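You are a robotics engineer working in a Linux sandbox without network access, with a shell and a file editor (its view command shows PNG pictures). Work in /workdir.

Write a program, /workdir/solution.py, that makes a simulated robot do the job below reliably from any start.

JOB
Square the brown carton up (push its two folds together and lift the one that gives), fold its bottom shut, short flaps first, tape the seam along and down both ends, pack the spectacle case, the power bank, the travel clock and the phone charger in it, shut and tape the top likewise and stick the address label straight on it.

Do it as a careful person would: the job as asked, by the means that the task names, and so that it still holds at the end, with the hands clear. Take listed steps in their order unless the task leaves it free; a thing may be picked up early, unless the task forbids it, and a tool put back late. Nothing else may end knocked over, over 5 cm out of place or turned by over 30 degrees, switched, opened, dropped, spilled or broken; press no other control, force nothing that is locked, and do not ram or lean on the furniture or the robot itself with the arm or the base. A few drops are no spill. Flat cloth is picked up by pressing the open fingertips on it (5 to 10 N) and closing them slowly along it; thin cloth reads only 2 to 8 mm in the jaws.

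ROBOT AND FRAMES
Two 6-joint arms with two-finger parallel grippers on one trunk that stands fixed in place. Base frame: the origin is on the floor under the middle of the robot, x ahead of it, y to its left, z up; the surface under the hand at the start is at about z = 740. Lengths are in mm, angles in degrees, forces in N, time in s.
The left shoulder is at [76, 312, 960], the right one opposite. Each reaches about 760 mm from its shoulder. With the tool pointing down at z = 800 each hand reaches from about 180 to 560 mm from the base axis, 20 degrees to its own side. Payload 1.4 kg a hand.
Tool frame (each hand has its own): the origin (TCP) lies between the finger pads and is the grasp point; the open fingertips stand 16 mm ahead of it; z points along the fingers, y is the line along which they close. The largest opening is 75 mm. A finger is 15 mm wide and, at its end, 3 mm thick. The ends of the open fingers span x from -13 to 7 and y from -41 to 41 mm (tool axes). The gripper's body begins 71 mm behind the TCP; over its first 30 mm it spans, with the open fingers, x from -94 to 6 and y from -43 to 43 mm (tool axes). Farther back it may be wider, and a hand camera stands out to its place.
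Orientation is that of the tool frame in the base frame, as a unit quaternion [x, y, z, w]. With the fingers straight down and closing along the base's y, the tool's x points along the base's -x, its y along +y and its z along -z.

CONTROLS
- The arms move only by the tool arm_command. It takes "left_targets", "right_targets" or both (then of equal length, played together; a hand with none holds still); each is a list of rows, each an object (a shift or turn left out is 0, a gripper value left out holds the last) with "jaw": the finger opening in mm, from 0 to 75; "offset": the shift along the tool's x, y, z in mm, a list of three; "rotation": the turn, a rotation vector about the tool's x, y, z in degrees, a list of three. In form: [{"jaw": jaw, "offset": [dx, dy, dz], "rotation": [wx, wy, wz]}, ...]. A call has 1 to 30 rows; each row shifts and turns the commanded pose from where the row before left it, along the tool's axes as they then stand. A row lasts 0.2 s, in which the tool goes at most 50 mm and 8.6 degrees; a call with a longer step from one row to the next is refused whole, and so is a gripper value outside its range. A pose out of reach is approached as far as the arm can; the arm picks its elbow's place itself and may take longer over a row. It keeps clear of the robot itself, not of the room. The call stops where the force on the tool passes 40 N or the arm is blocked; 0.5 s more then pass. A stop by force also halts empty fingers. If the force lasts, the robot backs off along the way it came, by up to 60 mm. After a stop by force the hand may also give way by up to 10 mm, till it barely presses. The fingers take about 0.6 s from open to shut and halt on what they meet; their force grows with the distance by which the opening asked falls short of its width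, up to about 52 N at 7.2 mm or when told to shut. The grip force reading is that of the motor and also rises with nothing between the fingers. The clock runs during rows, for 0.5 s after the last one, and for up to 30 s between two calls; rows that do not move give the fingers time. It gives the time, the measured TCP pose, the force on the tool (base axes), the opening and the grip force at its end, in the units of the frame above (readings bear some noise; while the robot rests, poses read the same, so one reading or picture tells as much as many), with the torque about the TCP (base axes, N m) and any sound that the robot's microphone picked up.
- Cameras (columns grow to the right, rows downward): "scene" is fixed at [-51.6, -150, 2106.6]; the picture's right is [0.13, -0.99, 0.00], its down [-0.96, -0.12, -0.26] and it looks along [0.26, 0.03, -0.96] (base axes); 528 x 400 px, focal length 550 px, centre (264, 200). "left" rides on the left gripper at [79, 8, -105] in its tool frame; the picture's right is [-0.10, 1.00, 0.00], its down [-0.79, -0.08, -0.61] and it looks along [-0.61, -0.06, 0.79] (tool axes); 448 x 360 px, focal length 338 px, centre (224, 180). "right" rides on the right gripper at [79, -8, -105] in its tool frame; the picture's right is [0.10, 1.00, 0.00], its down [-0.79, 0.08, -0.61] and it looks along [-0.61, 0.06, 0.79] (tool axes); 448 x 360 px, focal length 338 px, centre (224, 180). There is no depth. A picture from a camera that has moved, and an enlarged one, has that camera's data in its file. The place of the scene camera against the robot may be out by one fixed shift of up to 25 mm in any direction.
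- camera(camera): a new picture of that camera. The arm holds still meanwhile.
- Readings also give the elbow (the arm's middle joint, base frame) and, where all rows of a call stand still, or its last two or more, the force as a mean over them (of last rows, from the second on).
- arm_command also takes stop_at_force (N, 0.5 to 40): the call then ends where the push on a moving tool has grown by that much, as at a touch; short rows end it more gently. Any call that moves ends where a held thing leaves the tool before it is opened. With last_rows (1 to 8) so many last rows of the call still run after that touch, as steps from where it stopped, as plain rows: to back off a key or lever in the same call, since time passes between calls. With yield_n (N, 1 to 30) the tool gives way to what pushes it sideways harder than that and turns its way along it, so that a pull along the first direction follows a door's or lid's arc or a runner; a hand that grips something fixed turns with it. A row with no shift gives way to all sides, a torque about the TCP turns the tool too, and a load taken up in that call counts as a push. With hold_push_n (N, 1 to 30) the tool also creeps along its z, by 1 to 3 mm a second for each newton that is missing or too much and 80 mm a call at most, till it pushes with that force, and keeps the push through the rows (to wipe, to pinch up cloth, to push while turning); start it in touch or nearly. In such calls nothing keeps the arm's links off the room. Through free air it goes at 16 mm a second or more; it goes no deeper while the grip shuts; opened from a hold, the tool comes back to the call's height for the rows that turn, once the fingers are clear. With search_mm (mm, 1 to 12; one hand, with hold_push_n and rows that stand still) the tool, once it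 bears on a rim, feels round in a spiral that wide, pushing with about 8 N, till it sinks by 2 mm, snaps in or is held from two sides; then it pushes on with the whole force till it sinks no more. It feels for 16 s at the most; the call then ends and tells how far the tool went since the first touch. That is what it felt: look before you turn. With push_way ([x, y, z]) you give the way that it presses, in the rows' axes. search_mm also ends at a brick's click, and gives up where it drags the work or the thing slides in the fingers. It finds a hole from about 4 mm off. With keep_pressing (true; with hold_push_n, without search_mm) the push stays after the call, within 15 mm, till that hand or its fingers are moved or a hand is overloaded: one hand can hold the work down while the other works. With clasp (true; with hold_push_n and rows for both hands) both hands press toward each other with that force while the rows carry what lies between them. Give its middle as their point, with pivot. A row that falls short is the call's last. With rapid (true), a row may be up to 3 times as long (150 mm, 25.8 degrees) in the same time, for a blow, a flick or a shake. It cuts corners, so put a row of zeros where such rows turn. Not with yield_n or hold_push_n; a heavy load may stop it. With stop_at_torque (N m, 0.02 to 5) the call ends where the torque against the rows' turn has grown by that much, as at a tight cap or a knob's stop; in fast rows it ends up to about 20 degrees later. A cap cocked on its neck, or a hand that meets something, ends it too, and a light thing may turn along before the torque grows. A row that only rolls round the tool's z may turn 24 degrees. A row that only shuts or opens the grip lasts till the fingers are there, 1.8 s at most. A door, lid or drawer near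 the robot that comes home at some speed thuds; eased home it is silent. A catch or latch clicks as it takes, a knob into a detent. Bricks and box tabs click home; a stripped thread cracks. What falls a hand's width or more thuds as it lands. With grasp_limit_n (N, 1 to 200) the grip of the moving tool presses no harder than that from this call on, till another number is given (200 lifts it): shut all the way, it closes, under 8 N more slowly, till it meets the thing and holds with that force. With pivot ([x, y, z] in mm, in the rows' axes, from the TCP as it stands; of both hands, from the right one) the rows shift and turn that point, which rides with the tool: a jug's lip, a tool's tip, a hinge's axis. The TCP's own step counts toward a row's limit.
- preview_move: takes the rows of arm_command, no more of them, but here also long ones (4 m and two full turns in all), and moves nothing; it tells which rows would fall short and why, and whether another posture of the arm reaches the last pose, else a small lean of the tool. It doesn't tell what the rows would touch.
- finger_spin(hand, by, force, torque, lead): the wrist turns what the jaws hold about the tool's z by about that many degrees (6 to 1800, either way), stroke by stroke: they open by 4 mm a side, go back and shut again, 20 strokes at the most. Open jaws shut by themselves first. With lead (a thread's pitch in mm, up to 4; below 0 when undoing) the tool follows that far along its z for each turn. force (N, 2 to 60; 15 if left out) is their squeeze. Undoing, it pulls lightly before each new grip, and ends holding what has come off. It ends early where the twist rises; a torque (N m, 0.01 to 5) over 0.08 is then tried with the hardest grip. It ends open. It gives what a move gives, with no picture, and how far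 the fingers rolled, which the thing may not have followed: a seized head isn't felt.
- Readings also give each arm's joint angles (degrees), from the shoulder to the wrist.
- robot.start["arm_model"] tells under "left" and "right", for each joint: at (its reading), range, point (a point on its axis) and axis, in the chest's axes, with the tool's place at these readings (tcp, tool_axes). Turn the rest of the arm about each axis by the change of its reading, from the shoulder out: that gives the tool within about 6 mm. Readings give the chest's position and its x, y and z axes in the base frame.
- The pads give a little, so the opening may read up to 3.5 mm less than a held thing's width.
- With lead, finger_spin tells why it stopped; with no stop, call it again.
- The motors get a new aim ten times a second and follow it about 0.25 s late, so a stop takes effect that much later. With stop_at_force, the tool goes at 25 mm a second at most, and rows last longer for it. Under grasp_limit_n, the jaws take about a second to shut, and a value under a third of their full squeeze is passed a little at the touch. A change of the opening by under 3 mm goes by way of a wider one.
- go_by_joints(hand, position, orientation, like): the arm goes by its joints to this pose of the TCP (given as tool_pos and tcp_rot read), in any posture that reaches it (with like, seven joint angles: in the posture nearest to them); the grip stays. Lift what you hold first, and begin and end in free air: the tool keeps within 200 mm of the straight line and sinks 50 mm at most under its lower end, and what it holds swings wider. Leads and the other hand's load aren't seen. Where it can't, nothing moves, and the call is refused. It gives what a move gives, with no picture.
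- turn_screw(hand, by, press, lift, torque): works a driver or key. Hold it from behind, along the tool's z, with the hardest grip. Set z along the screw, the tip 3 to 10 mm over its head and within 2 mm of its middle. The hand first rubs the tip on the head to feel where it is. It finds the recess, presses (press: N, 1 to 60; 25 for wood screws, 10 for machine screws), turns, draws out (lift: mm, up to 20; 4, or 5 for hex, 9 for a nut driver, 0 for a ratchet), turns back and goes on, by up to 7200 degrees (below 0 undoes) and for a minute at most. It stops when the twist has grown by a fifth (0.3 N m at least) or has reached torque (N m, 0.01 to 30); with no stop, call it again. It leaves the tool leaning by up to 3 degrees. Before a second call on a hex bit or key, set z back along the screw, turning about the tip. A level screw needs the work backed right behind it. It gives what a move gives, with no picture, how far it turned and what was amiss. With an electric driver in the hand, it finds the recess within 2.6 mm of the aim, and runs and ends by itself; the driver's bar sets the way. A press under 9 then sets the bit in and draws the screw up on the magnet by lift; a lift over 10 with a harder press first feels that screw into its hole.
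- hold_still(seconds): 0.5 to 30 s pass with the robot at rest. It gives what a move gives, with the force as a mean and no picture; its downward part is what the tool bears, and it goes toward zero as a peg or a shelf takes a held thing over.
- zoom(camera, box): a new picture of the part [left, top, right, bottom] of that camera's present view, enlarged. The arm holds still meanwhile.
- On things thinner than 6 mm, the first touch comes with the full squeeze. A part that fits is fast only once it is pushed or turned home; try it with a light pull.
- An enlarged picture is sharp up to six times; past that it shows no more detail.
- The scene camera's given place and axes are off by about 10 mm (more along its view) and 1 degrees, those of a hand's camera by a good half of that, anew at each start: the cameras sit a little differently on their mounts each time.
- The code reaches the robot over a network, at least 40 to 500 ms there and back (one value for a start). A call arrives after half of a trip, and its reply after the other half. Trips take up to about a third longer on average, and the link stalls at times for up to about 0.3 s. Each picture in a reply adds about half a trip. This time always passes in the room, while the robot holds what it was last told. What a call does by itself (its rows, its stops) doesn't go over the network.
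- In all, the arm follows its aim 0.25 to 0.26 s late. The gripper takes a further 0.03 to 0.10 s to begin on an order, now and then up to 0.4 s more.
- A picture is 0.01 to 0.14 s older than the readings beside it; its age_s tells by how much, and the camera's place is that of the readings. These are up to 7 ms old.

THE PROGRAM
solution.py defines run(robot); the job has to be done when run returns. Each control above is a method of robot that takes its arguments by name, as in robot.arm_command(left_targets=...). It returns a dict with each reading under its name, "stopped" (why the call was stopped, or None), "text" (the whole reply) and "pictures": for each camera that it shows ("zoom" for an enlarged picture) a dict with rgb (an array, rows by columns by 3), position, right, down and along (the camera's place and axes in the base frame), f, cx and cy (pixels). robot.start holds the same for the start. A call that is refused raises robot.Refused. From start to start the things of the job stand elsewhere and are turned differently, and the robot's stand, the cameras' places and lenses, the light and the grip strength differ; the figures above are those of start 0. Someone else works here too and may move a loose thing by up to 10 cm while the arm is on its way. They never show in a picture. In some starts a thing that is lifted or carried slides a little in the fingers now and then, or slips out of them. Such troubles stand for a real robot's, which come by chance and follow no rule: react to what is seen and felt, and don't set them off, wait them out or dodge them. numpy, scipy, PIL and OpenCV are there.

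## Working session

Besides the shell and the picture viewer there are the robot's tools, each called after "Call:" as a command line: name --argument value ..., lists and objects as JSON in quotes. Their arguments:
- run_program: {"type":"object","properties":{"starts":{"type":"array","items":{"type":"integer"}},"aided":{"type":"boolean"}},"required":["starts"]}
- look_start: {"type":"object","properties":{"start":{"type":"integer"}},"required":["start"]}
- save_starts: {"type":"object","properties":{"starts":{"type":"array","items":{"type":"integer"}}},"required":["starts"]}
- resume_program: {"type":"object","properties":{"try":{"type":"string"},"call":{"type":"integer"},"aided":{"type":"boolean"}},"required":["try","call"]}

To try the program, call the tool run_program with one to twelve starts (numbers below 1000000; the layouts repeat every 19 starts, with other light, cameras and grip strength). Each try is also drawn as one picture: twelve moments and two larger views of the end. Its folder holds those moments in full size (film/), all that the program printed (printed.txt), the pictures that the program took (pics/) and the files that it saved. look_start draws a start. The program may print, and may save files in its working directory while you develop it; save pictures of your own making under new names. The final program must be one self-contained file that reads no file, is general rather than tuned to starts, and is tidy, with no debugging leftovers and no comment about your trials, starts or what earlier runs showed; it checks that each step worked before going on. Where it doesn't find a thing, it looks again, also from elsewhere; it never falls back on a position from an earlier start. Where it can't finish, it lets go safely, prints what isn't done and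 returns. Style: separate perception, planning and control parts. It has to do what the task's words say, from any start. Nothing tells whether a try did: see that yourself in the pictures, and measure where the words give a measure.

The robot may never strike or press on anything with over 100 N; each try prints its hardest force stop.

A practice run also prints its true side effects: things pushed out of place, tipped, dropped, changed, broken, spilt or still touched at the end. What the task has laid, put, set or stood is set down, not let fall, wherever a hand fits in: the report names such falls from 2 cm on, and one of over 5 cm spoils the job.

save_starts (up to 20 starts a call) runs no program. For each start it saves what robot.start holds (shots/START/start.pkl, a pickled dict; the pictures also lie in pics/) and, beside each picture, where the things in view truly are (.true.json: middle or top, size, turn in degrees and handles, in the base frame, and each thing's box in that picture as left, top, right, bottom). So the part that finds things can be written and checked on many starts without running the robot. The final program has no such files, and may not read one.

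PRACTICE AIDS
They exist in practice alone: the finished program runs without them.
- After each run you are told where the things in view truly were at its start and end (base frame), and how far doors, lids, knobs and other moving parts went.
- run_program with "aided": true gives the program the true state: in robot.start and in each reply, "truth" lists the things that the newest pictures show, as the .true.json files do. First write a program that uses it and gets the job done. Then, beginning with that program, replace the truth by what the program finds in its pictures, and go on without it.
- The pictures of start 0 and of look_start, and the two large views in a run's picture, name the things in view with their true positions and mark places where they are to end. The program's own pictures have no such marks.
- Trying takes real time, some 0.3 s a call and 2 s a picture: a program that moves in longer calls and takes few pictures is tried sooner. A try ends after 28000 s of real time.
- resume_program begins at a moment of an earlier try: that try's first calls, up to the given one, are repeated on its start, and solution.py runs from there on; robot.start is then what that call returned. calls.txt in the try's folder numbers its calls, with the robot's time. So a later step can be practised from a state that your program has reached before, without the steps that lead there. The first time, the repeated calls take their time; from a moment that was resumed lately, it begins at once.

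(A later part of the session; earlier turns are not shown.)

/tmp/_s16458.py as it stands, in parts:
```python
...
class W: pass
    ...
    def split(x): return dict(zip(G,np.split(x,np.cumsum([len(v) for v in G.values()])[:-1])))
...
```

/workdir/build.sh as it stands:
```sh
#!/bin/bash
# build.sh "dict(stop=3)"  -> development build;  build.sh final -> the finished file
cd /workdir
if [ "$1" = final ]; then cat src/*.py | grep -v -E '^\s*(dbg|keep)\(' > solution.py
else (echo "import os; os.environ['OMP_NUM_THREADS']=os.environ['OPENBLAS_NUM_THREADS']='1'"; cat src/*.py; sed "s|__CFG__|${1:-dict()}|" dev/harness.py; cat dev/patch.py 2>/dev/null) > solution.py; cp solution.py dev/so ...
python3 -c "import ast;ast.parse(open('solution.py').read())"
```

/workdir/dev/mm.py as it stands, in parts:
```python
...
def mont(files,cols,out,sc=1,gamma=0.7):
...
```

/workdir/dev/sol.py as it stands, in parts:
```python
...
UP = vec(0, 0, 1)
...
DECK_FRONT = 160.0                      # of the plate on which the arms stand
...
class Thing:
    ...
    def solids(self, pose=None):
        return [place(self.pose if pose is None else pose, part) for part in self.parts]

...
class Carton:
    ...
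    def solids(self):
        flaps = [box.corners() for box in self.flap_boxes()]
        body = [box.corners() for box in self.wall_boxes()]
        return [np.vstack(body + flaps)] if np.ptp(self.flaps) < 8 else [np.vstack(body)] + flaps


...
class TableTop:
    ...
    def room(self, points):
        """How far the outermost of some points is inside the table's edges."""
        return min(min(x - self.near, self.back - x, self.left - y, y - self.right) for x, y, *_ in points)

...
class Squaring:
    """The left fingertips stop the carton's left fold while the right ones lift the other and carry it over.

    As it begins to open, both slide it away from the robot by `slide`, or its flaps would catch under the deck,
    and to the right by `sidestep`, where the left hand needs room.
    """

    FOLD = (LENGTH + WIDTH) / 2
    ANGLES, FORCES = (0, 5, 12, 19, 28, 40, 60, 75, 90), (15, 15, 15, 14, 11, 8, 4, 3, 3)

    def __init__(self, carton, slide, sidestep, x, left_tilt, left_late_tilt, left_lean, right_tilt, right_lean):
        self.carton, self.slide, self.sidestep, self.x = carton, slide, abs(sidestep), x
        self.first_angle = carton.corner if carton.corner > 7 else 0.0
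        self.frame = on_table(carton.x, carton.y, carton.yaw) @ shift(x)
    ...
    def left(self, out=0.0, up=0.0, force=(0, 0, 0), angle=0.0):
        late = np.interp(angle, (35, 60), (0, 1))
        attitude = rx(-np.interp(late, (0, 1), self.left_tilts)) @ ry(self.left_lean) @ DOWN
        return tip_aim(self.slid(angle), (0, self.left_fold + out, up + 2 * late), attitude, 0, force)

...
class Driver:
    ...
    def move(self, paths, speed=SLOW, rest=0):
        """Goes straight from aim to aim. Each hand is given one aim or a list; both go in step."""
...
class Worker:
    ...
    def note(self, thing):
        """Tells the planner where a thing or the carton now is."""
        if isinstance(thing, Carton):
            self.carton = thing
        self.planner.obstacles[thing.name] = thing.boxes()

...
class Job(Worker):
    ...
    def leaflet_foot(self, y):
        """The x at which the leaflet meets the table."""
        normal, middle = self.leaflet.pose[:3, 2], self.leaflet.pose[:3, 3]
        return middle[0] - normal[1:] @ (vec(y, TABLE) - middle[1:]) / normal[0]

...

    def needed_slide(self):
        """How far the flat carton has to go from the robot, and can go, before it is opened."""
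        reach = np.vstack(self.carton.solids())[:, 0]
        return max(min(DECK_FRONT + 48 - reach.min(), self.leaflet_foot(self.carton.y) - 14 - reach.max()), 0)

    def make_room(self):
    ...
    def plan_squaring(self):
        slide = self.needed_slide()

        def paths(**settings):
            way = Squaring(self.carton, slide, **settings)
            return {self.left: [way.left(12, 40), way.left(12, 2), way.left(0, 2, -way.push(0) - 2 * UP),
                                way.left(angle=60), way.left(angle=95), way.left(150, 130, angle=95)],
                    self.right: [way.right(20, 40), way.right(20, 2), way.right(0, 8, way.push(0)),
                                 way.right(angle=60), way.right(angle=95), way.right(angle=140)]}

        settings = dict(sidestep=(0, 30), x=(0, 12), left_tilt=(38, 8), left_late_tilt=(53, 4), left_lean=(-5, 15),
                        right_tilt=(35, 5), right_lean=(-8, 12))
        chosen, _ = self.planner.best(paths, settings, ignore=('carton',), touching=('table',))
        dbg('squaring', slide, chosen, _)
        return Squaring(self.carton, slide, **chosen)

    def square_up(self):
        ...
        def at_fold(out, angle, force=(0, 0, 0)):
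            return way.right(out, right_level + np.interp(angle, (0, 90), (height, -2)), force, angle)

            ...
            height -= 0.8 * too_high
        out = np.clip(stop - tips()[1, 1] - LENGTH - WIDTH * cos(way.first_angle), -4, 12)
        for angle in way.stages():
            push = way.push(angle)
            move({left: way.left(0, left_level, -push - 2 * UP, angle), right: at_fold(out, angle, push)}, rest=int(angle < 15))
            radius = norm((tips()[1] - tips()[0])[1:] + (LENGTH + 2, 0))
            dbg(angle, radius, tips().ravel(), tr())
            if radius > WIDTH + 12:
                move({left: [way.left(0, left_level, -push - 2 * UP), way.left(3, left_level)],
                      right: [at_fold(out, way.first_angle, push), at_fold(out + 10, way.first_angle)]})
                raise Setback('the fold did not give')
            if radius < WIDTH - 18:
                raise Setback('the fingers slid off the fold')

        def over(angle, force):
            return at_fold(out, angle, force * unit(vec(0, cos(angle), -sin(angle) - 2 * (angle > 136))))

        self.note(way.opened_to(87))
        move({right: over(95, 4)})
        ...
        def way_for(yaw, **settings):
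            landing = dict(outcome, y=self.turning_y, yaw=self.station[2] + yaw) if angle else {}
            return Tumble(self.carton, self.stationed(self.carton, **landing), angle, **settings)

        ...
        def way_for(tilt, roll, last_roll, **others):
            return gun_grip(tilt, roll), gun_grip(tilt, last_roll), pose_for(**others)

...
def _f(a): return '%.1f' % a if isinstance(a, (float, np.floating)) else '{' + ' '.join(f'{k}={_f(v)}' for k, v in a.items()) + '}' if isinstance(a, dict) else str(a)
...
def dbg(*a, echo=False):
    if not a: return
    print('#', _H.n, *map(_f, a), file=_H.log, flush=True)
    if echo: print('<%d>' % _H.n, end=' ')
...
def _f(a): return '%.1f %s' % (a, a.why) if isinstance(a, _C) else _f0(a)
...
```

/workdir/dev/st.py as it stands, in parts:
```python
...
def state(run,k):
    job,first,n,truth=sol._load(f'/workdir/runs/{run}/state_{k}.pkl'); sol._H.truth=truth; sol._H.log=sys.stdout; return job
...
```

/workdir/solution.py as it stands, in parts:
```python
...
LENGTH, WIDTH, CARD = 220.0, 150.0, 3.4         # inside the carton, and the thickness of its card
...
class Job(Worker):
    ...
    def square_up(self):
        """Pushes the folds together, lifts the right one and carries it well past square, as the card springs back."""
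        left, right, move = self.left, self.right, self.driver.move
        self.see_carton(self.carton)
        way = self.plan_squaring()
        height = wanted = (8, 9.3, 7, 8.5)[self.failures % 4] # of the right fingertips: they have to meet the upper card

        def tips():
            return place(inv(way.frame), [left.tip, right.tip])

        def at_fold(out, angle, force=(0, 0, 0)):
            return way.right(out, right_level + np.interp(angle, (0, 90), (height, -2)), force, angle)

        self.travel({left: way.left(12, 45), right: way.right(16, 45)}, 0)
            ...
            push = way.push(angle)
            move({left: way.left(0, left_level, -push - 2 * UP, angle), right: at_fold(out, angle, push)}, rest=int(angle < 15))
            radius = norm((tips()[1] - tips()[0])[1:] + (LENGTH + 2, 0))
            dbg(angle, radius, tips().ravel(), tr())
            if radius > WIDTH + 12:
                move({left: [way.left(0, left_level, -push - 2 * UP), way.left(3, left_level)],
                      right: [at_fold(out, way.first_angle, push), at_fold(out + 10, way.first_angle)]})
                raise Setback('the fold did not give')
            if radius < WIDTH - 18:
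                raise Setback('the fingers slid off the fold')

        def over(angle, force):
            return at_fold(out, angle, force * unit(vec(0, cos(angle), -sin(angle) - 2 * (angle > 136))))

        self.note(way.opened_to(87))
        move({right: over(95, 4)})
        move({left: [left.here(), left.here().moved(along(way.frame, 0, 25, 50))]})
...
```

```bash
cd /workdir && dev/f 119 207 144 175 200 | head -24; ./build.sh "dict(stop=6, first=4, state='/workdir/runs/118_start207/state_4.pkl')"; python3 - <<'E'
s=open('solution.py').read()
s=s.replace("(8, 9.3, 7, 8.5)[self.failures % 4]","(3, 9.3, 7, 8.5)[self.failures % 4]")
s=s.replace("if radius < WIDTH - 18:","if radius < WIDTH - 18 or (self.failures == 1 and angle == 75):")
open('solution.py','w').write(s)
E
```

```text
# 144 STEP 4 squaring the carton up
# 148 carton 0.88 419,-274/-8.1 c2.0 f[0 0 0 0] err [-8. 6. -0.3] | c438,-206,742 y-98 t0
# 148 squaring 0 {sidestep=11.8 x=-17.7 left_tilt=29.3 left_late_tilt=52.8 left_lean=-34.4 right_tilt=37.0 right_lean=-8.2} 33.6 l3s13:s label=4
# 152 levels [-4.3 197.3 5.2 -2.4 -200. 5.2]
# 153 contact [-3.3 197.4 6.4 -0.4 -169.2 11.6] 8 -1.6
# 154 contact [-3.3 198.1 5.5 1.6 -169.1 14. ] 9.3 0.8
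# 155 0.0 146.2 [-2.4 199.6 7. 1.2 -168.4 13.3] c445,-189,742 y-99 t0
# 156 5 146.1 [-2.6 199.6 6.8 -0.4 -167.4 24.6] c444,-189,742 y-100 t0
# 157 lead l 97/18 [5 0 -3 -9 -10 3]
# 157 12 147.1 [-2.1 197.9 6.5 -2.1 -166.3 44.2] c444,-191,742 y-100 t0
# 158 19 146.9 [-0.2 193.9 6.4 -1. -163.5 63.4] c445,-195,742 y-100 t0
# 159 28 146.8 [3. 189.1 6.8 -4.8 -159.4 81.5] c445,-201,742 y-101 t0
# 160 40 149.5 [3.5 189.8 6.2 -3.4 -142.2 107.5] c445,-201,742 y-102 t0
# 161 60 150.8 [3.9 189.9 6. 0.6 -107.4 136.7] c445,-200,742 y-101 t0
# 162 75 152.3 [3.5 189.9 5.9 2.8 -69.2 153.6] c445,-200,742 y-101 t0
# 163 90 153.6 [3.4 189.8 5.9 5. -25.4 159.3] c445,-201,743 y-101 t0
# 167 over [2.9 321.2 131.2 4.8 80.2 113.1] c446,-201,742 y-102 t0
# 174 carton 0.93 443,-205/-12.8 c83.5 f[0 0 0 0] err [-3.3 3.5 -0.3] | c448,-200,742 y-103 t0
# 175 DONE 4 clock 366.9 real 254.9 cpu 10.1
# 175 STEP 5 standing it up
```

Call:
resume_program --try "118_start207" --call 144 --aided true

```text
start 207: the program ran to its end; ended at 720 s after 163 calls; force stops 0; side effects: none; picture: runs/120_start207/film.png
truly, at the start (base frame, mm): spectacle case middle [544.0, 212.0, 757.0], turned 34.0 degrees; brown carton inside top [394.0, -200.0, 818.0], turned -98.0 degrees; power bank middle [349.0, -17.0, 751.0], turned -18.0 degrees; travel clock middle [403.0, 223.0, 753.0], turned 112.0 degrees; phone charger middle [455.0, 21.0, 754.0], turned -12.0 degrees; address label middle [550.0, 33.0, 815.0], turned -80.0 degrees; brown carton front bottom flap middle [350.0, -194.0, 742.0], turned to 0.0 degrees (shut 90.0, open 0.0); brown carton left bottom flap middle [358.0, -160.0, 748.0], turned to 0.0 degrees (shut 90.0, open 0.0); brown carton back bottom flap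 middle [330.0, -343.0, 751.0], turned to 0.0 degrees (shut 90.0, open 0.0); brown carton left wall middle [443.0, -171.0, 748.0], turned to 2.0 degrees (shut 90.0, open 0.0); brown carton back wall middle [418.0, -355.0, 751.0], turned to 178.0 degrees (shut 90.0, open 0.0); brown carton front top flap middle [526.0, -218.0, 742.0], turned to 0.0 degrees (shut 90.0, open 0.0); brown carton left top flap middle [527.0, -183.0, 748.0], turned to 0.0 degrees (shut 90.0, open 0.0); brown carton back top flap middle [506.0, -366.0, 751.0], turned to 0.0 degrees (shut 90.0, open 0.0); carton leaflet middle [662.0, -267.0, 883.0], turned -90.0 degrees; label feeder middle [576.0, 38.0, 777.0], turned -80.0 degrees
truly, at the end (base frame, mm): brown carton middle [342.0, -137.0, 866.0], turned -105.0 degrees; spectacle case middle [545.0, 212.0, 757.0], turned 34.0 degrees; brown carton inside top [416.0, -156.0, 911.0], turned -105.0 degrees; power bank middle [320.0, 248.0, 751.0], turned -6.0 degrees; travel clock middle [416.0, 231.0, 753.0], turned 119.0 degrees; phone charger middle [484.0, 206.0, 754.0], turned -99.0 degrees; address label middle [550.0, 33.0, 815.0], turned -80.0 degrees; brown carton right bottom flap middle [387.0, -264.0, 951.0], turned to 1.0 degrees (shut 90.0, open 0.0); brown carton front bottom flap middle [342.0, -137.0, 955.0], turned to 0.9 degrees (shut 90.0, open 0.0); brown carton left bottom flap middle [444.0, -49.0, 951.0], turned to 1.3 degrees (shut 90.0, open 0.0); brown carton right wall middle [388.0, -265.0, 866.0], turned to 89.7 degrees (shut 90.0, open 0.0); brown carton back bottom flap middle [490.0, -176.0, 955.0], turned to -0.0 degrees (shut 90.0, open 0.0); brown carton left wall middle [444.0, -48.0, 866.0], turned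 to 89.7 degrees (shut 90.0, open 0.0); brown carton right top flap middle [387.0, -266.0, 782.0], turned to -1.2 degrees (shut 90.0, open 0.0); brown carton back wall middle [490.0, -176.0, 866.0], turned to 90.3 degrees (shut 90.0, open 0.0); brown carton front top flap middle [342.0, -137.0, 778.0], turned to 0.9 degrees (shut 90.0, open 0.0)
truly, parts that move: brown carton front bottom flap turns from 90 (shut) to 0 (open) degrees: 0 at the start, 0 to 2.3 on the way, 0.9 at the end; brown carton left bottom flap turns from 90 (shut) to 0 (open) degrees: 0 at the start, -0.9 to 1.5 on the way, 1.3 at the end; brown carton back bottom flap turns from 90 (shut) to 0 (open) degrees: 0 at the start, -0.1 to 0 on the way, -0 at the end; brown carton left wall turns from 90 (shut) to 0 (open) degrees: 2 at the start, 2 to 135 on the way, 89.7 at the end; brown carton back wall turns from 90 (shut) to 0 (open) degrees: 178 at the start, 45 to 178 on the way, 90.3 at the end; brown carton front top flap turns from 90 (shut) to 0 (open) degrees: 0 at the start, 0 to 0.9 on the way, 0.9 at the end; brown carton left top flap turns from 90 (shut) to 0 (open) degrees: 0 at the start, -2.7 to 1.4 on the way, -2.7 at the end; brown carton back top flap turns from 90 (shut) to 0 (open) degrees: 0 at the start, -6.4 to 0.8 on the way, 0.8 at the end
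<161> Setback: the fold did not give
<185> Setback: the fingers slid off the fold
<218> Setback: the carton sprang back
<255> Setback: the carton sprang back
5@294 6@307 real 391 cpu 63
```

```bash
cd /workdir && dev/f 120 207 144 275 170 | head -64
```

```text
# 144 STEP 4 squaring the carton up
# 148 carton 0.87 419,-275/-8.1 c2.0 f[0 0 0 0] err [-8.1 5.6 -0.3] | c438,-206,742 y-98 t0
# 148 squaring 0 {sidestep=-9.5 x=-18.0 left_tilt=30.0 left_late_tilt=53.2 left_lean=-34.2 right_tilt=35.9 right_lean=-7.3} 33.1 l3s5:table=7 l1s13:s label=4
# 152 levels [-2.9 198. 6. -3. -200.3 5.1]
# 153 contact [-2.8 198.3 6.1 -1.6 -167.9 7.4] 3 -0.8
# 154 0.0 144.9 [-2.2 200. 6.7 -0.8 -166.8 7.7] c444,-189,742 y-98 t0
# 155 5 145.1 [-2.1 200.3 6.5 -1.9 -166.4 17.7] c444,-189,745 y-99 t2
# 156 lead l 99/18 [5 -1 -3 -9 -9 3]
# 156 12 146.8 [-1.7 199.9 6.6 -1.8 -165.8 36.6] c444,-188,751 y-99 t5
# 157 lead l 95/18 [5 0 -3 -9 -10 3]
# 157 19 148.2 [-0.2 197.8 7.2 -0.2 -165. 53.6] c446,-190,756 y-99 t7
# 158 28 153.4 [0.2 196. 6.3 2.6 -163.1 75.2] c447,-191,762 y-98 t11
# 159 40 160.3 [-0.3 196.5 6.4 5.9 -156.2 99.3] c448,-189,770 y-98 t14
# 160 60 172.2 [14.6 207.4 5.8 12.2 -133.8 130.1] c462,-177,779 y-99 t19
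# 161 SETBACK the fold did not give | square_up:2432
# 169 carton 0.95 425,-260/-10.7 c4.4 f[0 0 0 0] err [-8.2 3.8 -0.3] | c447,-190,742 y-100 t0
# 173 carton 0.90 425,-258/-10.8 c4.4 f[0 0 0 0] err [-7.5 5.3 -0.3] | c447,-190,742 y-100 t0
# 173 squaring 0 {sidestep=21.0 x=-11.7 left_tilt=25.1 left_late_tilt=56.9 left_lean=-21.5 right_tilt=38.1 right_lean=-18.2} 64.0 l3s5:table=6 l3s23:s label=-11
# 177 levels [-0.4 197.3 6.5 -0.5 -198.7 5.5]
# 178 contact [0.4 195.6 5.1 4.4 -173.2 14.1] 9.3 -0.7
# 179 0.0 146.3 [-1. 195.1 6.7 -0.7 -173. 15. ] c451,-177,742 y-102 t0
# 180 5 145.8 [-0.9 195. 6.9 -2.1 -171.3 27.8] c451,-177,742 y-102 t0
# 181 12 146.9 [-1.1 193.4 6.7 -5.1 -170.9 43. ] c449,-178,742 y-102 t0
# 182 19 147.0 [1.9 186.7 6. -6.4 -171.4 61.6] c450,-185,742 y-103 t0
# 183 28 147.8 [3.6 179.5 6. -7.4 -168.5 83.3] c449,-193,742 y-104 t0
# 184 40 145.8 [6.3 175.3 10.1 -3.2 -154.1 108.8] c450,-198,744 y-104 t1
# 185 60 101.8 [1. 156.1 58.5 7.9 -120.3 144.5] c443,-214,770 y-100 t15
# 185 SETBACK the fingers slid off the fold | square_up:2434
# 191 carton 0.90 391,-242/2.0 c36.8 f[0 0 0 0] err [-5.6 2. -0.3] | c395,-184,742 y-88 t0
# 195 carton 0.94 390,-239/1.8 c36.8 f[0 0 0 0] err [-7.1 4.8 -0.3] | c395,-184,742 y-88 t0
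# 195 squaring 0 {sidestep=-0.1 x=-0.1 left_tilt=38.0 left_late_tilt=51.5 left_lean=-7.2 right_tilt=35.0 right_lean=-8.1} 0.9 
# 199 levels [-1.7 181.9 5.3 -4. -215.8 5.1]
# 201 contact [-1.8 182.4 4.9 -2.1 -153.1 100.6] 7 2.4
# 202 contact [-2.3 182.5 4.9 -1.2 -154.1 100.1] 5.1 1.1
# 203 36.8 148.1 [-0.8 183.2 6.2 -0.7 -147.8 106.6] c396,-168,742 y-89 t0
# 204 40 148.3 [-0.7 182.9 5.9 -1.1 -140.2 114.3] c396,-168,742 y-89 t0
# 205 60 151.0 [-0.2 182.5 5.5 -1.2 -101.9 143.1] c396,-168,742 y-89 t0
# 206 75 152.4 [0. 182.8 5.8 0.5 -67.8 155.5] c396,-168,742 y-89 t0
# 207 90 153.7 [-0. 182.8 5.8 -0.1 -25.6 158.9] c396,-168,743 y-89 t1
# 211 over [-0.2 318. 131.5 -4.9 77.9 73.5] c387,33,742 y-89 t0
# 218 carton 0.92 383,-17/0.6 c49.9 f[0 0 0 0] err [-4.3 -2.5 -0.3] | c387,34,742 y-89 t0
# 218 SETBACK the carton sprang back | square_up:2450
# 223 carton 0.89 382,-16/0.4 c49.6 f[0 0 0 0] err [-5.3 -1.1 -0.3] | c387,34,742 y-89 t0
# 227 carton 0.92 382,-16/0.5 c49.6 f[0 0 0 0] err [-5.3 -1.2 -0.3] | c387,34,742 y-89 t0
# 227 squaring 0 {sidestep=31.2 x=-6.6 left_tilt=37.3 left_late_tilt=48.9 left_lean=-19.4 right_tilt=34.9 right_lean=-8.3} 16.0 l3s7:l clock=1
# 232 levels [-5.6 169.1 4.7 -0.1 -225.8 5.7]
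# 234 contact [-5.5 168.6 4.8 0.3 -139.8 124.2] 8.5 1.5
# 235 contact [-5.2 169.1 4.8 -1.4 -139.3 124.6] 7.3 1.2
# 236 contact [-5.3 168.9 5. -0.8 -137.9 123.1] 6.3 -0.8
# 237 49.6 132.1 [-8.2 156.6 9.9 -2.6 -130.7 124.8] c388,28,744 y-87 t1
# 238 60 138.3 [-7.9 151.5 8.6 -2. -120. 137.8] c387,20,742 y-87 t0
# 239 75 144.6 [-8.1 133.5 5.9 -3. -106.8 149.3] c388,6,742 y-87 t0
# 240 90 147.2 [-8.7 131.4 6.4 -1.6 -71.2 152.2] c387,4,742 y-87 t0
# 244 over [0.1 274.8 130.2 -6.3 30. 74.9] btf:-6 c388,69,744 y-91 t3
# 251 carton 0.84 378,6/-0.3 c29.5 f[0 0 0 0] err [-9.8 4.1 -0.3] | c388,67,742 y-91 t0
# 255 carton 0.88 378,6/-0.4 c29.8 f[0 0 0 0] err [-9.5 3.8 -0.3] | c388,67,742 y-91 t0
# 255 SETBACK the carton sprang back | square_up:2450
# 260 carton 0.85 377,5/-0.7 c30.4 f[0 0 0 0] err [-10.4 2.2 -0.3] | c388,67,742 y-91 t0
# 264 carton 0.87 377,5/-0.2 c30.2 f[0 0 0 0] err [-10.3 2.3 -0.3] | c388,67,742 y-91 t0
# 268 carton 0.83 377,5/-0.7 c30.2 f[0 0 0 0] err [-9.7 2.5 -0.3] | c388,67,742 y-91 t0
# 272 carton 0.86 378,4/-0.9 c30.2 f[0 0 0 0] err [-9.2 1.8 -0.3] | c388,67,742 y-91 t0?
# 272 squaring 0 {sidestep=38.8 x=-16.9 left_tilt=31.9 left_late_tilt=48.9 left_lean=-18.9 right_tilt=35.6 right_lean=-12.9} 25.5 l3s7:l clock=1 l3s22:er bank=1
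```

```bash
cd /workdir && python3 - <<'E'
import sys; sys.path.insert(0,'dev'); from ed import *
rep('''    As it begins to open, both slide it away from the robot by `slide`, or its flaps would catch under the deck,
    and to the right by `sidestep`, where the left hand needs room.
''','''    As it begins to open, both slide it away from the robot by `slide`, where its flaps would catch under the deck,
    or towards the robot and to the right by `sidestep`, where the left hand needs room.
''')
rep('''                move({left: [way.left(0, left_level, -push - 2 * UP), way.left(3, left_level)],
                      right: [at_fold(out, way.first_angle, push), at_fold(out + 10, way.first_angle)]})
''','''                move({left: [way.left(0, left_level, -push - 2 * UP), way.left(-18, left_level, -UP)],
                      right: [at_fold(out, way.first_angle, push), at_fold(out + 22, way.first_angle)]})
''')
rep('''    def needed_slide(self):
        """How far the flat carton has to go from the robot, and can go, before it is opened."""
        reach = np.vstack(self.carton.solids())[:, 0]
        return max(min(DECK_FRONT + 48 - reach.min(), self.leaflet_foot(self.carton.y) - 14 - reach.max()), 0)
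''','''    def needed_slide(self, wished=0.0):
        """How far the flat carton is to go from the robot as it is opened, so that it clears the deck and the leaflet."""
        reach = np.vstack(self.carton.solids())[:, 0]
        return min(max(DECK_FRONT + 48 - reach.min(), wished), max(self.leaflet_foot(self.carton.y) - 14 - reach.max(), 0))
''')
rep('''        slide = self.needed_slide()

        def paths(**settings):
            way = Squaring(self.carton, slide, **settings)
''','''        def way_for(slide, **settings):
            return Squaring(self.carton, self.needed_slide(min(slide, 0)), **settings)

        def paths(**settings):
            way = way_for(**settings)
''')
rep('''        settings = dict(sidestep=(0, 30), x=(0, 12), left_tilt=(38, 8), left_late_tilt=(53, 4), left_lean=(-5, 15),
                        right_tilt=(35, 5), right_lean=(-8, 12))''','''        settings = dict(slide=(0, 30), sidestep=(0, 30), x=(0, 12), left_tilt=(38, 8), left_late_tilt=(53, 4),
                        left_lean=(-5, 15), right_tilt=(35, 5), right_lean=(-8, 12))''')
rep('''        dbg('squaring', slide, chosen, _)
        return Squaring(self.carton, slide, **chosen)''','''        dbg('squaring', self.needed_slide(), chosen, _)
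        return way_for(**chosen)''')
E
./build.sh "dict(stop=6, first=4, state='/workdir/runs/118_start207/state_4.pkl')"; cat dev/py | head -20; dev/py <<'E'
import time
from dataclasses import replace
sol.dbg=lambda *a,**k: print(*[sol._f(x) for x in a])
for run,poses in (('118_start207',[(419,-275,-8.1,2),(425,-258,-10.8,4.4),(416,-236,-15.3,37.4)]),('118_start190',[None]),('118_start204',[None]),('118_start201',[None]),('118_start194',[None])):
    j=state(run,4)
    j=j[0] if isinstance(j,tuple) else j
    for p in poses:
        if p: j.note(replace(j.carton,x=p[0],y=p[1],yaw=p[2],corner=p[3]))
        t=time.time(); w=j.plan_squaring(); print(run,p,round(w.slide,1),round(time.time()-t,1))
E
```

```text
#!/bin/bash
# py < script : runs a script with the development helpers
cd /workdir; (echo "import sys; sys.path.insert(0,'/workdir/dev'); from st import *"; cat) > /tmp/_s$$.py; python3 /tmp/_s$$.py "$@"
squaring 0.0 {slide=-2.5 sidestep=-3.2 x=-17.2 left_tilt=29.4 left_late_tilt=53.2 left_lean=-34.3 right_tilt=35.5 right_lean=-7.0} 32.3 l3s28:table=7 l1s13:s label=4
118_start207 (419, -275, -8.1, 2) -2.5 7.9
squaring 0.0 {slide=-24.7 sidestep=27.6 x=1.9 left_tilt=23.0 left_late_tilt=51.3 left_lean=-28.0 right_tilt=33.3 right_lean=-5.3} 57.1 l1s19:s label=-7
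118_start207 (425, -258, -10.8, 4.4) -24.7 8.4
squaring 0.0 {slide=-32.3 sidestep=-22.7 x=-5.8 left_tilt=23.0 left_late_tilt=51.1 left_lean=-27.4 right_tilt=35.3 right_lean=-6.3} 60.8 l1s13:s label=-8
118_start207 (416, -236, -15.3, 37.4) -32.3 8.0
squaring 64.2 {slide=-1.9 sidestep=-1.6 x=13.7 left_tilt=35.8 left_late_tilt=49.8 left_lean=12.0 right_tilt=35.3 right_lean=-7.7} 10.5 
118_start190 None 64.2 9.4
squaring 25.3 {slide=0.2 sidestep=12.4 x=-1.9 left_tilt=37.2 left_late_tilt=52.8 left_lean=-3.0 right_tilt=34.9 right_lean=-6.8} 1.5 
118_start204 None 25.3 3.3
squaring 0 {slide=-0.1 sidestep=-0.2 x=9.7 left_tilt=37.9 left_late_tilt=51.5 left_lean=-7.1 right_tilt=33.1 right_lean=6.9} 6.5 
118_start201 None 0 3.2
squaring 3.5 {slide=-0.2 sidestep=-0.1 x=-0.1 left_tilt=38.0 left_late_tilt=51.5 left_lean=-7.2 right_tilt=35.0 right_lean=-8.1} 0.9 
118_start194 None 3.5 3.0
```

```bash
cd /workdir && ./build.sh "dict(stop=5, first=4, state='/workdir/runs/118_start207/state_4.pkl')"; sed -i 's/(8, 9.3, 7, 8.5)\[self.failures % 4\]/(3, 9.3, 7, 8.5)[self.failures % 4]/' solution.py; grep -c "(3, 9.3" solution.py
```

```text
1
```

Call:
resume_program --try "118_start207" --call 144 --aided true

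```text
start 207: the program ran to its end; ended at 426 s after 58 calls; force stops 0; side effects: none; picture: runs/121_start207/film.png
truly, at the start (base frame, mm): spectacle case middle [544.0, 212.0, 757.0], turned 34.0 degrees; brown carton inside top [394.0, -200.0, 818.0], turned -98.0 degrees; power bank middle [349.0, -17.0, 751.0], turned -18.0 degrees; travel clock middle [403.0, 223.0, 753.0], turned 112.0 degrees; phone charger middle [455.0, 21.0, 754.0], turned -12.0 degrees; address label middle [550.0, 33.0, 815.0], turned -80.0 degrees; brown carton front bottom flap middle [350.0, -194.0, 742.0], turned to 0.0 degrees (shut 90.0, open 0.0); brown carton left bottom flap middle [358.0, -160.0, 748.0], turned to 0.0 degrees (shut 90.0, open 0.0); brown carton back bottom flap middle [330.0, -343.0, 751.0], turned to 0.0 degrees (shut 90.0, open 0.0); brown carton left wall middle [443.0, -171.0, 748.0], turned to 2.0 degrees (shut 90.0, open 0.0); brown carton back wall middle [418.0, -355.0, 751.0], turned to 178.0 degrees (shut 90.0, open 0.0); brown carton front top flap middle [526.0, -218.0, 742.0], turned to 0.0 degrees (shut 90.0, open 0.0); brown carton left top flap middle [527.0, -183.0, 748.0], turned to 0.0 degrees (shut 90.0, open 0.0); brown carton back top flap middle [506.0, -366.0, 751.0], turned to 0.0 degrees (shut 90.0, open 0.0); carton leaflet middle [662.0, -267.0, 883.0], turned -90.0 degrees; label feeder middle [576.0, 38.0, 777.0], turned -80.0 degrees
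truly, at the end (base frame, mm): brown carton middle [448.0, -201.0, 742.0], turned -102.0 degrees; spectacle case middle [544.0, 212.0, 757.0], turned 34.0 degrees; power bank middle [311.0, 223.0, 751.0], turned -2.0 degrees; travel clock middle [403.0, 223.0, 753.0], turned 112.0 degrees; phone charger middle [453.0, 142.0, 754.0], turned -76.0 degrees; address label middle [550.0, 33.0, 815.0], turned -80.0 degrees; brown carton back bottom flap middle [359.0, -192.0, 895.0], turned to 0.0 degrees (shut 90.0, open 0.0); brown carton right bottom flap middle [341.0, -298.0, 818.0], turned to 0.0 degrees (shut 90.0, open 0.0); brown carton left bottom flap middle [387.0, -79.0, 819.0], turned to 0.0 degrees (shut 90.0, open 0.0); brown carton back wall middle [446.0, -210.0, 895.0], turned to 93.6 degrees (shut 90.0, open 0.0); brown carton left wall middle [470.0, -96.0, 819.0], turned to 86.4 degrees (shut 90.0, open 0.0); brown carton right wall middle [424.0, -315.0, 818.0], turned to 86.4 degrees (shut 90.0, open 0.0); brown carton back top flap middle [533.0, -229.0, 895.0], turned to -0.4 degrees (shut 90.0, open 0.0); brown carton left top flap middle [553.0, -115.0, 819.0], turned to 1.4 degrees (shut 90.0, open 0.0); brown carton right top flap middle [507.0, -333.0, 818.0], turned to -0.0 degrees (shut 90.0, open 0.0); label feeder middle [576.0, 38.0, 777.0], turned -80.0 degrees
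truly, parts that move: brown carton front bottom flap turns from 90 (shut) to 0 (open) degrees: 0 at the start, 0 to 0.8 on the way, 0.8 at the end; brown carton left bottom flap turns from 90 (shut) to 0 (open) degrees: 0 at the start, 0 to 0 on the way, 0 at the end; brown carton back bottom flap turns from 90 (shut) to 0 (open) degrees: 0 at the start, 0 to 0 on the way, 0 at the end; brown carton left wall turns from 90 (shut) to 0 (open) degrees: 2 at the start, 2 to 135 on the way, 86.4 at the end; brown carton back wall turns from 90 (shut) to 0 (open) degrees: 178 at the start, 45 to 178 on the way, 93.6 at the end; brown carton front top flap turns from 90 (shut) to 0 (open) degrees: 0 at the start, 0 to 0 on the way, 0 at the end; brown carton left top flap turns from 90 (shut) to 0 (open) degrees: 0 at the start, 0 to 1.4 on the way, 1.4 at the end; brown carton back top flap turns from 90 (shut) to 0 (open) degrees: 0 at the start, -0.4 to 0 on the way, -0.4 at the end
<165> Setback: the fold did not give
5@202 real 145 cpu 22
```

```bash
cd /workdir && dev/f 121 207 159 275 170 | head -30
```

```text
# 159 5 144.9 [-2.9 196.2 6.9 -0.3 -170.2 19.1] c438,-206,742 y-98 t0?
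# 160 lead l 95/17 [4 -1 -3 -9 -9 4]
# 160 12 146.1 [-3.3 195.6 7. -1.7 -169.1 38.2] c438,-206,742 y-98 t0?
# 161 19 149.7 [-2.9 195. 6. -1.5 -168.3 55.5] c438,-206,742 y-98 t0?
# 162 28 154.2 [-1.2 192.4 5.9 1.8 -166.9 76.2] c438,-206,742 y-98 t0?
# 163 40 160.8 [-1.2 192.8 5.9 4.9 -159.7 99.8] c438,-206,742 y-98 t0?
# 164 60 173.0 [11.3 201.9 5.8 12.3 -138.8 131.6] c438,-206,742 y-98 t0?
# 165 SETBACK the fold did not give | square_up:2433
# 172 carton 0.95 423,-273/-9.2 c4.0 f[0 0 0 0] err [-7.8 5.4 -0.3] | c443,-205,742 y-99 t0
# 176 carton 0.90 424,-273/-9.1 c4.0 f[0 0 0 0] err [-6.7 5.9 -0.3] | c443,-205,742 y-99 t0
# 176 squaring 0.0 {slide=4.8 sidestep=9.3 x=-20.1 left_tilt=30.5 left_late_tilt=54.6 left_lean=-37.2 right_tilt=37.4 right_lean=-5.0} 48.5 l3s28:table=2 l3s12:s label=1
# 180 levels [-3. 196.8 5.5 -0.8 -200.6 5.2]
# 181 contact [-3.2 196.6 5.6 -2.4 -171.5 14. ] 9.3 -0.5
# 182 0.0 145.8 [-3.2 196.8 7.2 -2.7 -170.8 13.9] c448,-189,742 y-99 t0
# 183 5 145.6 [-2.5 197.5 7.2 -3.7 -169.1 24.4] c447,-189,742 y-99 t0
# 184 12 145.9 [-2.3 195.7 6.7 -6.1 -166.9 45.5] c447,-191,742 y-100 t0
# 185 19 146.2 [-0.9 194.8 7.4 -7.1 -162.6 62.7] c447,-192,742 y-100 t0
# 186 28 147.3 [0.3 189.9 6.8 -4.5 -159.2 81.2] c448,-198,742 y-100 t0
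# 187 40 148.3 [0.2 189.5 6.6 -4.7 -144. 104.3] c447,-198,742 y-100 t0
# 188 60 150.7 [1.2 190.6 6. -2.2 -106.9 136.5] c448,-197,742 y-100 t0
# 189 75 151.4 [1.4 190.2 6.5 -0.8 -70.7 152.8] c448,-198,742 y-100 t0
# 190 90 153.9 [0.6 190.1 5.7 -0.2 -25.5 159.5] c448,-198,743 y-100 t0
# 194 over [0.1 324.7 133.2 2.2 76.2 113.7] c447,-203,742 y-100 t0
# 201 carton 0.91 446,-202/-12.8 c85.7 f[0 0 0 0] err [-1.1 4.1 -0.3] | c448,-201,742 y-102 t0
# 202 DONE 4 clock 425.9 real 145.4 cpu 22.3
```

```bash
cd /workdir && python3 - <<'E'
def seq(run,a,b):
    L=[l.split() for l in open(f'runs/{run}/calls.txt')]
    print(run,' '.join(f"{L[i][0]}{'' if L[i][3]=='arm_command' else L[i][3][:3]}:{float(L[i][1])-float(L[i-1][1]):.1f}" for i in range(a,b)))
seq('117_start190',608,765)
seq('117_start194',562,596)
import sys; sys.path.insert(0,'dev'); from mm import *
mont([f'runs/117_start{s}/pics/{n}.png' for s,n in ((190,'705_right'),(190,'758_right'),(190,'827_right'),(194,'657_right'),(194,'728_right'),(190,'757_left'))],3,'v/a.png',1)
E
dev/f 118 190 600 636 150 | grep -v lead | cut -c1-110; sed -n 262,335p src/55_movements.py
```

```text
117_start190 609:1.5 610cam:0.1 611:1.1 612:0.9 613:0.8 614:1.6 615cam:0.1 616:1.7 617:1.6 618:6.8 619:3.6 620:2.3 621:0.8 622:0.9 623:0.8 624:2.2 625:2.4 626:3.1 627:0.8 628:0.9 629:4.5 630:0.8 631:1.2 632:2.6 633:2.5 634:3.6 635:8.3 636:5.6 637:1.3 638:1.6 639:1.0 640:1.4 641:1.5 642:6.8 643:2.0 644:1.5 645cam:0.1 646cam:0.2 647:1.2 648:1.5 649cam:0.1 650cam:0.2 651:4.0 652:1.8 653:1.3 654:1.2 655:1.0 656:0.9 657:1.4 658cam:0.2 659:7.8 660:1.8 661:1.5 662cam:0.1 663:2.0 664:1.5 665cam:0.1 666:2.0 667:1.4 668cam:0.1 669:1.2 670:0.8 671:0.8 672:1.7 673cam:0.1 674:1.1 675:1.6 676:6.8 677:3.0 678:2.3 679:0.9 680:2.2 681:2.5 682:0.8 683:1.2 684:2.6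 685:2.4 686:3.7 687:6.9 688:3.1 689:1.2 690:1.7 691:1.2 692:1.4 693:1.5 694:6.8 695:2.2 696:1.4 697cam:0.1 698cam:0.2 699:1.8 700:1.5 701cam:0.1 702cam:0.2 703:1.9 704:1.5 705cam:0.1 706cam:0.2 707:5.5 708:1.8 709:1.3 710:1.2 711:1.0 712:1.1 713:1.4 714cam:0.1 715:5.9 716:1.4 717cam:0.1 718:6.8 719:1.5 720cam:0.1 721:1.1 722:0.8 723:0.9 724:1.6 725cam:0.1 726:1.3 727:1.6 728:7.0 729:4.0 730:2.3 731:0.8 732:2.2 733:2.4 734:3.1 735:0.8 736:4.4 737:3.3 738:3.6 739:5.1 740:6.4 741:1.1 742:1.0 743pre:0.2 744:4.6 745:2.7 746:2.4 747:1.5 748:1.0 749:2.7 750:4.4 751:5.9 752:6.7 753:1.8 754:7.2 755:4.2 756:1.3 757:1.6 758:0.8 759:1.5 760:1.4 761:6.8 762:2.5 763:1.4 764cam:0.2 765cam:0.2
117_start194 563:1.2 564:0.9 565:0.8 566:1.5 567cam:0.1 568:1.3 569:1.6 570:7.0 571:5.2 572:2.2 573:0.8 574:0.8 575:0.8 576:2.2 577:2.4 578:0.8 579:1.4 580:2.5 581:2.6 582:3.6 583:7.8 584:6.6 585:2.0 586:1.2 587:1.2 588:1.6 589:2.0 590:1.0 591:1.4 592:6.8 593:2.5 594:1.4 595cam:0.1 596cam:0.2
# 601 roll [-1.6 -119.1 -2.7] [-1.8 6.2 -0.7] rr bbf:90 btf:90 c483,-112,792 y-88 t90 fbf:90? ftf:90 ltf:90 rt
# 602 roll [-3.2 -90. 16.3] [-3.5 7.3 -1.7] bbf:90 btf:90 c483,-112,792 y-88 t90 fbf:90? ftf:90 ltf:90 rtf:90
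# 606 roll [-1. 28.2 9.6] [-1.1 5.2 -2.4] rrr bbf:90 btf:90 c483,-112,792 y-88 t90 fbf:90? ftf:90 ltf:90 rtf:9
# 609 roll [0.9 94.2 5.2] [-2.1 2.8 -6.8] rrr bbf:90 btf:90 c483,-112,792 y-88 t90 fbf:90? ftf:90 ltf:90 rtf:9
# 610 edge [-3.3 3.1 -3.1]
# 611 roll [6.5 131.6 -22.9] [-3.3 3.1 -3.1] bbf:90 btf:90 c483,-112,792 y-88 t90 fbf:90? ftf:90 ltf:90 rtf:90
# 613 preview every row is in reach
# 613 pin 0.0 {x=-54.0 y=8.4 yaw=-73.1 pitch=-27.0 roll=31.1}
# 616 roll [-1.7 130.1 -41. ] [-6.3 4.5 1.8] r bbf:90 btf:90 c483,-113,792 y-88 t90 fbf:90? ftf:90 ltf:90 rtf:
# 617 end [-6.9 5.2 0.8] ['rip']
# 621 parted [-0.6 6.1 -4.6] ['rip', 'snap']
# 627 set down [-0.4 3.2 5.1] 21.8
# 635 carton 0.94 402,-120/2.2 c89.8 f[90 90 90 90] err [-4. -4.8 1.9] | bbf:90 btf:90 c483,-113,792 y-88 t90 
# 635 taped 1.00
# 636 DONE 17 clock 1524.3 real 1428.1 cpu 226.3
# 636 STEP 18 taking the label

    The soft arm cannot press on an edge without slipping off it, so the roller rounds each edge as its push fades.
    """

    PINNING = dict(x=(-55, 8), y=(10, 35), yaw=(-68, 25), pitch=(-30, 12), roll=(25, 35))
    SETTINGS = dict(tilt=(4, 5), last_lean=(82, 6), drift=(5, 5), **PINNING)
    GRIP = gun_grip(4, turned=True)
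    STANDING = ry(90) @ rx(180)         # the gun with its roller down and the roll to the right
    EDGE = LENGTH / 2 + CARD
    WALL, TOP, LOW = EDGE + Gun.ROLLER_RADIUS, Gun.ROLLER_RADIUS, -45.0     # places of the roller's axis

    def __init__(self, carton, tilt, last_lean, drift, **pinning):
        self.frame, self.grip, self.last_lean = carton.top, gun_grip(tilt, turned=True), last_lean
        self.drift = drift      # away from the robot at the left wall, where the wrist comes close to the deck
        self.planned_pinning = pinning

    def aim(self, y, z, lean, along_seam=0.0, down=0.0):
        x = np.interp(y, (25, self.WALL, self.WALL + 4), (0, self.drift, self.drift + 7))
        gun = self.frame @ shift(x, y, z) @ rx(-lean) @ self.STANDING @ shift(*-Gun.ROLLER)
        roller = tuple(place(inv(self.grip), Gun.ROLLER))
        return Aim(gun @ self.grip, None, along(self.frame, 0, along_seam, -down), roller)

    def approach(self):
        return [self.aim(-self.WALL - off, self.LOW, -35) for off in (70, 12)]

    def up_the_wall(self):
        return [self.aim(-self.WALL, z, -35, push)
                for z, push in ((self.LOW, 0), (self.LOW, 6), (-34, 5.5), (-15, 4.5), (-5, 3), (-2, 0.5))]

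    def onto_the_top(self):
        return [self.aim(2 - self.WALL, self.TOP + 2, -22), self.aim(16 - self.EDGE, self.TOP + 6, -12)]

    def first_half(self):
        """As far as is needed for the strip to keep the flaps shut."""
        return [self.aim(y, self.TOP, lean, push, 5.5) for y, lean, push in ((22 - self.EDGE, -12, 1.0), (23, -15, 0.6))]

    def second_half(self):
        return [self.aim(self.EDGE - 22, self.TOP, 50, down=5.5)]

    def off_the_top(self):
        return [self.aim(self.EDGE - 9, self.TOP, 55, down=3), self.aim(self.EDGE - 3, self.TOP, 76),
                self.aim(self.WALL + 5, -5, self.last_lean), self.aim(self.WALL + 3, -15, self.last_lean)]

    def down_the_wall(self):
        return [self.aim(self.WALL, z, self.last_lean, -push)
                for z, push in ((-16, 5.5), (-20, 5), (-38, 4.5), (self.LOW - 10, 4.5))]

    def parting(self):
        """Draws the gun off the left wall till the tape parts."""
        return [self.aim(self.WALL + off, self.LOW - 10, lean)
                for off, lean in ((4, self.last_lean), (12, 60), (50, 40), (100, 20), (125, 10))]

    def overhead(self):
        return self.aim(-60, 70, -20)

    def pinning(self, x, y, yaw, pitch, roll):
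        """The left fingertips' way, over the right arm, down onto the near flap, to keep the carton from sliding."""
        return [tip_aim(self.frame, (x, y, up), rz(yaw) @ ry(pitch) @ rz(roll) @ DOWN, 0, -force * UP)
                for up, force in ((35, 0), (2, 0), (0, 13))]


@dataclass
class Slot:
    """An item's place in the carton, and how the hand has to grip it and lean to fit in with it."""
    place: tuple
    offset: float
    tilt: float = 0.0
    roll: float = 0.0


class Packing:
    """The right hand's way into the open carton with an item. The slots are clear of the short flaps' swing."""

    FLOOR = 2 * CARD + 0.6
```

View /workdir/v/a.png

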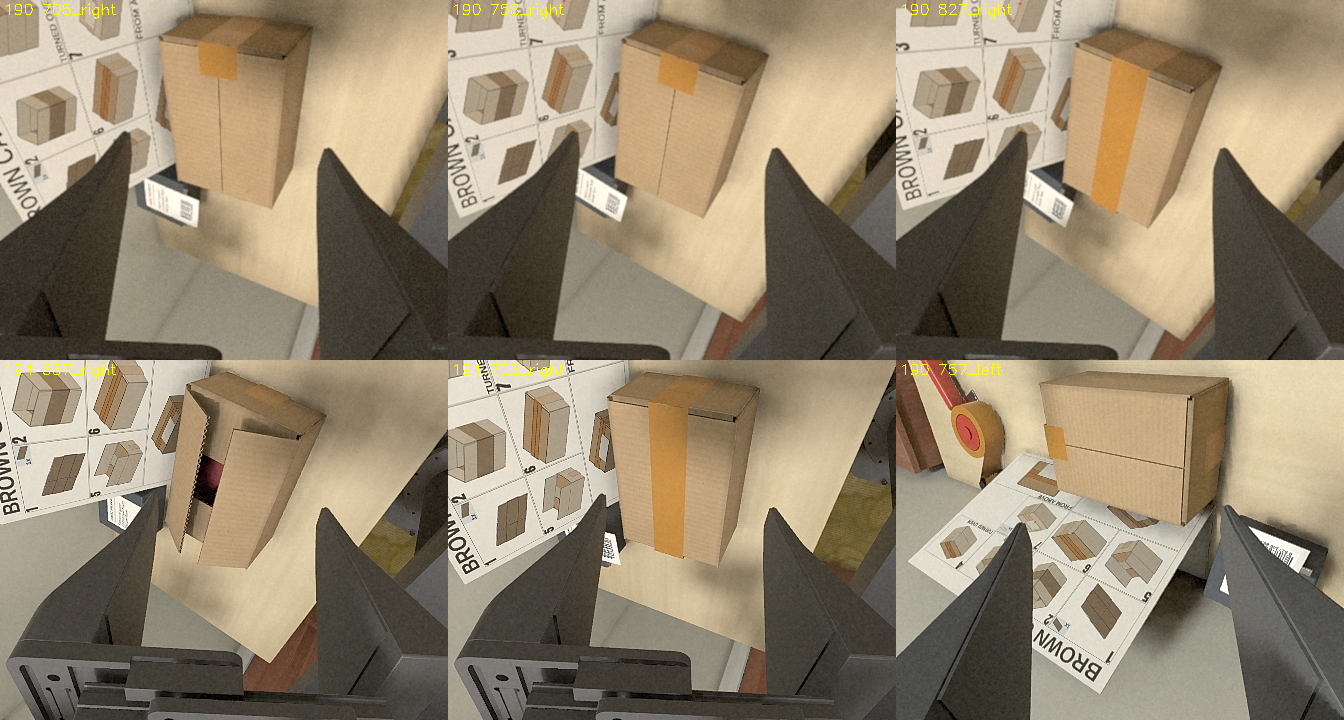

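```bash
cd /workdir && python3 - <<'E'
import glob,re,collections
C=collections.Counter(); ex=collections.defaultdict(list)
for f in sorted(glob.glob('runs/1[01]*_start*/log.txt')):
    if int(f[5:8])<106: continue
    L=open(f).read().split('\n'); step=None
    for i,l in enumerate(L):
        if ' STEP ' in l: step=l.split()[3]
        m=re.match(r'# (\d+) roll \[\s*(\S+)\s+(\S+)\s+(\S+)\s*\] \[\s*(\S+)\s+(\S+)\s+(\S+)\s*\] (\w*)',l)
        if m and float(m[3])<-108 and float(m[4])<8:
            n=int(m[1]); out=[]
            for k in L[max(i-8,0):i+22]:
                mm=re.match(r'(\d+) arm',k)
                if mm and n-1<=int(mm[1])<=n+1: out.append(''.join(w[0] for w in re.findall(r'rip|snap',k)) or '-')
            key=(step,*out); C[key]+=1; ex[key].append((f[5:8]+'_'+f[14:-8],m[3],m[4]))
for k,v in sorted(C.items()): print(k,v,ex[k][:3] if v<4 else '')
E
```

```text
('17', '-', '-', '-') 1 [('108_60', '-119.', '-6.5')]
('17', 'r', '-', '-') 2 [('107_44', '-124.6', '-3.'), ('112_143', '-119.9', '-0.9')]
('17', 'r', 'r', '-') 60 
('17', 'rsr', 'r', '-') 2 [('107_39', '-124.6', '-5.9'), ('112_155', '-124.2', '-3.7')]
('8', '-', '-', '-') 3 [('107_49', '-122.8', '-0.2'), ('107_49', '-120.6', '-6.1'), ('107_50', '-126.1', '-4.4')]
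('8', 'r', '-', '-') 12 
('8', 'r', 'r', '-') 58 
('8', 'r', 'r', 'r') 1 [('118_198', '-125.4', '-3.6')]
('8', 'rr', 'r', '-') 1 [('106_17', '-126.1', '-4.1')]
```

```bash
cd /workdir && python3 - <<'E'
L=[l.split() for l in open('runs/117_start207/calls.txt')]
print(' '.join(f"{L[i][0] if i%10==9 else ''}{'' if L[i][3]=='arm_command' else L[i][3][:3]}:{float(L[i][1])-float(L[i-1][1]):.1f}" for i in range(255,440)))
E
ls runs/117_start207/pics | grep png | sed -n 36,75p | tr '\n' ' '
```

```text
:1.3 :1.5 cam:0.2 cam:0.2 260:5.3 :1.9 :1.2 :1.4 :1.0 :1.0 :1.6 cam:0.1 :17.2 :2.7 270:1.5 cam:0.2 :1.2 :1.7 cam:0.2 :1.2 :1.7 :6.8 :4.1 :2.4 280:0.9 :1.0 :2.3 :2.5 :0.9 :1.4 :2.8 :2.5 :3.7 :6.8 290:3.7 :1.3 :1.4 :1.9 :1.7 :1.1 :1.5 :6.8 :2.3 :1.5 300cam:0.2 cam:0.3 :6.1 :1.9 :1.3 :1.3 :1.1 :1.3 :1.5 cam:0.2 310:9.4 :2.9 :1.5 cam:0.2 :2.3 :1.5 cam:0.2 :2.3 :1.5 cam:0.2 320:1.2 :0.9 :1.0 :0.9 :1.7 :0.9 cam:0.2 :1.7 :1.7 :6.8 330:4.3 :2.4 :0.9 :0.9 :0.8 :2.4 :2.5 :3.0 :4.6 :3.3 340:3.7 :5.1 :0.9 :0.9 :2.7 :0.9 :8.8 :0.9 :1.4 go_:0.9 350:0.9 go_:1.0 :6.8 :3.5 :1.2 :1.8 :1.1 :1.1 :1.4 :6.9 360:2.7 :1.5 cam:0.2 cam:0.3 :1.3 :1.5 cam:0.2 cam:0.3 :4.9 :1.8 370:1.4 :1.4 :1.0 :1.2 :1.5 cam:0.2 :6.8 :1.5 cam:0.2 :6.9 380:1.5 cam:0.2 :1.2 :1.8 cam:0.2 :1.4 :1.7 :6.8 :4.1 :2.3 390:1.0 :0.9 :2.3 :2.5 :3.1 :0.9 :4.5 :3.4 :3.5 :5.1 400:6.6 :1.1 :1.1 pre:0.3 :5.4 :2.8 :2.4 :1.5 :1.2 :2.5 410:5.2 :6.2 :6.6 :6.9 :4.5 :1.3 :1.7 :1.1 :1.1 :1.4 420:6.9 :2.7 :1.5 cam:0.2 cam:0.3 :7.7 :6.2 :3.9 :4.8 :1.9 430:2.7 :4.4 :6.9 :1.4 :1.6 cam:0.2 cam:0.2 :13.2 :6.8 :3.9 440:4.6
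089_left.png 090_right.png 093_left.png 094_right.png 098_right.png 110_left.png 114_left.png 121_left.png 137_left.png 142_left.png 155_right.png 163_right.png 176_left.png 177_right.png 205_left.png 206_right.png 218_left.png 219_right.png 232_left.png 233_right.png 246_left.png 247_right.png 268_left.png 269_right.png 288_left.png 289_right.png 302_left.png 303_right.png 311_right.png 316_right.png 319_right.png 346_left.png 347_right.png 356_right.png 360_right.png 363_right.png 366_right.png 373_right.png 411_left.png 412_right.png 
```

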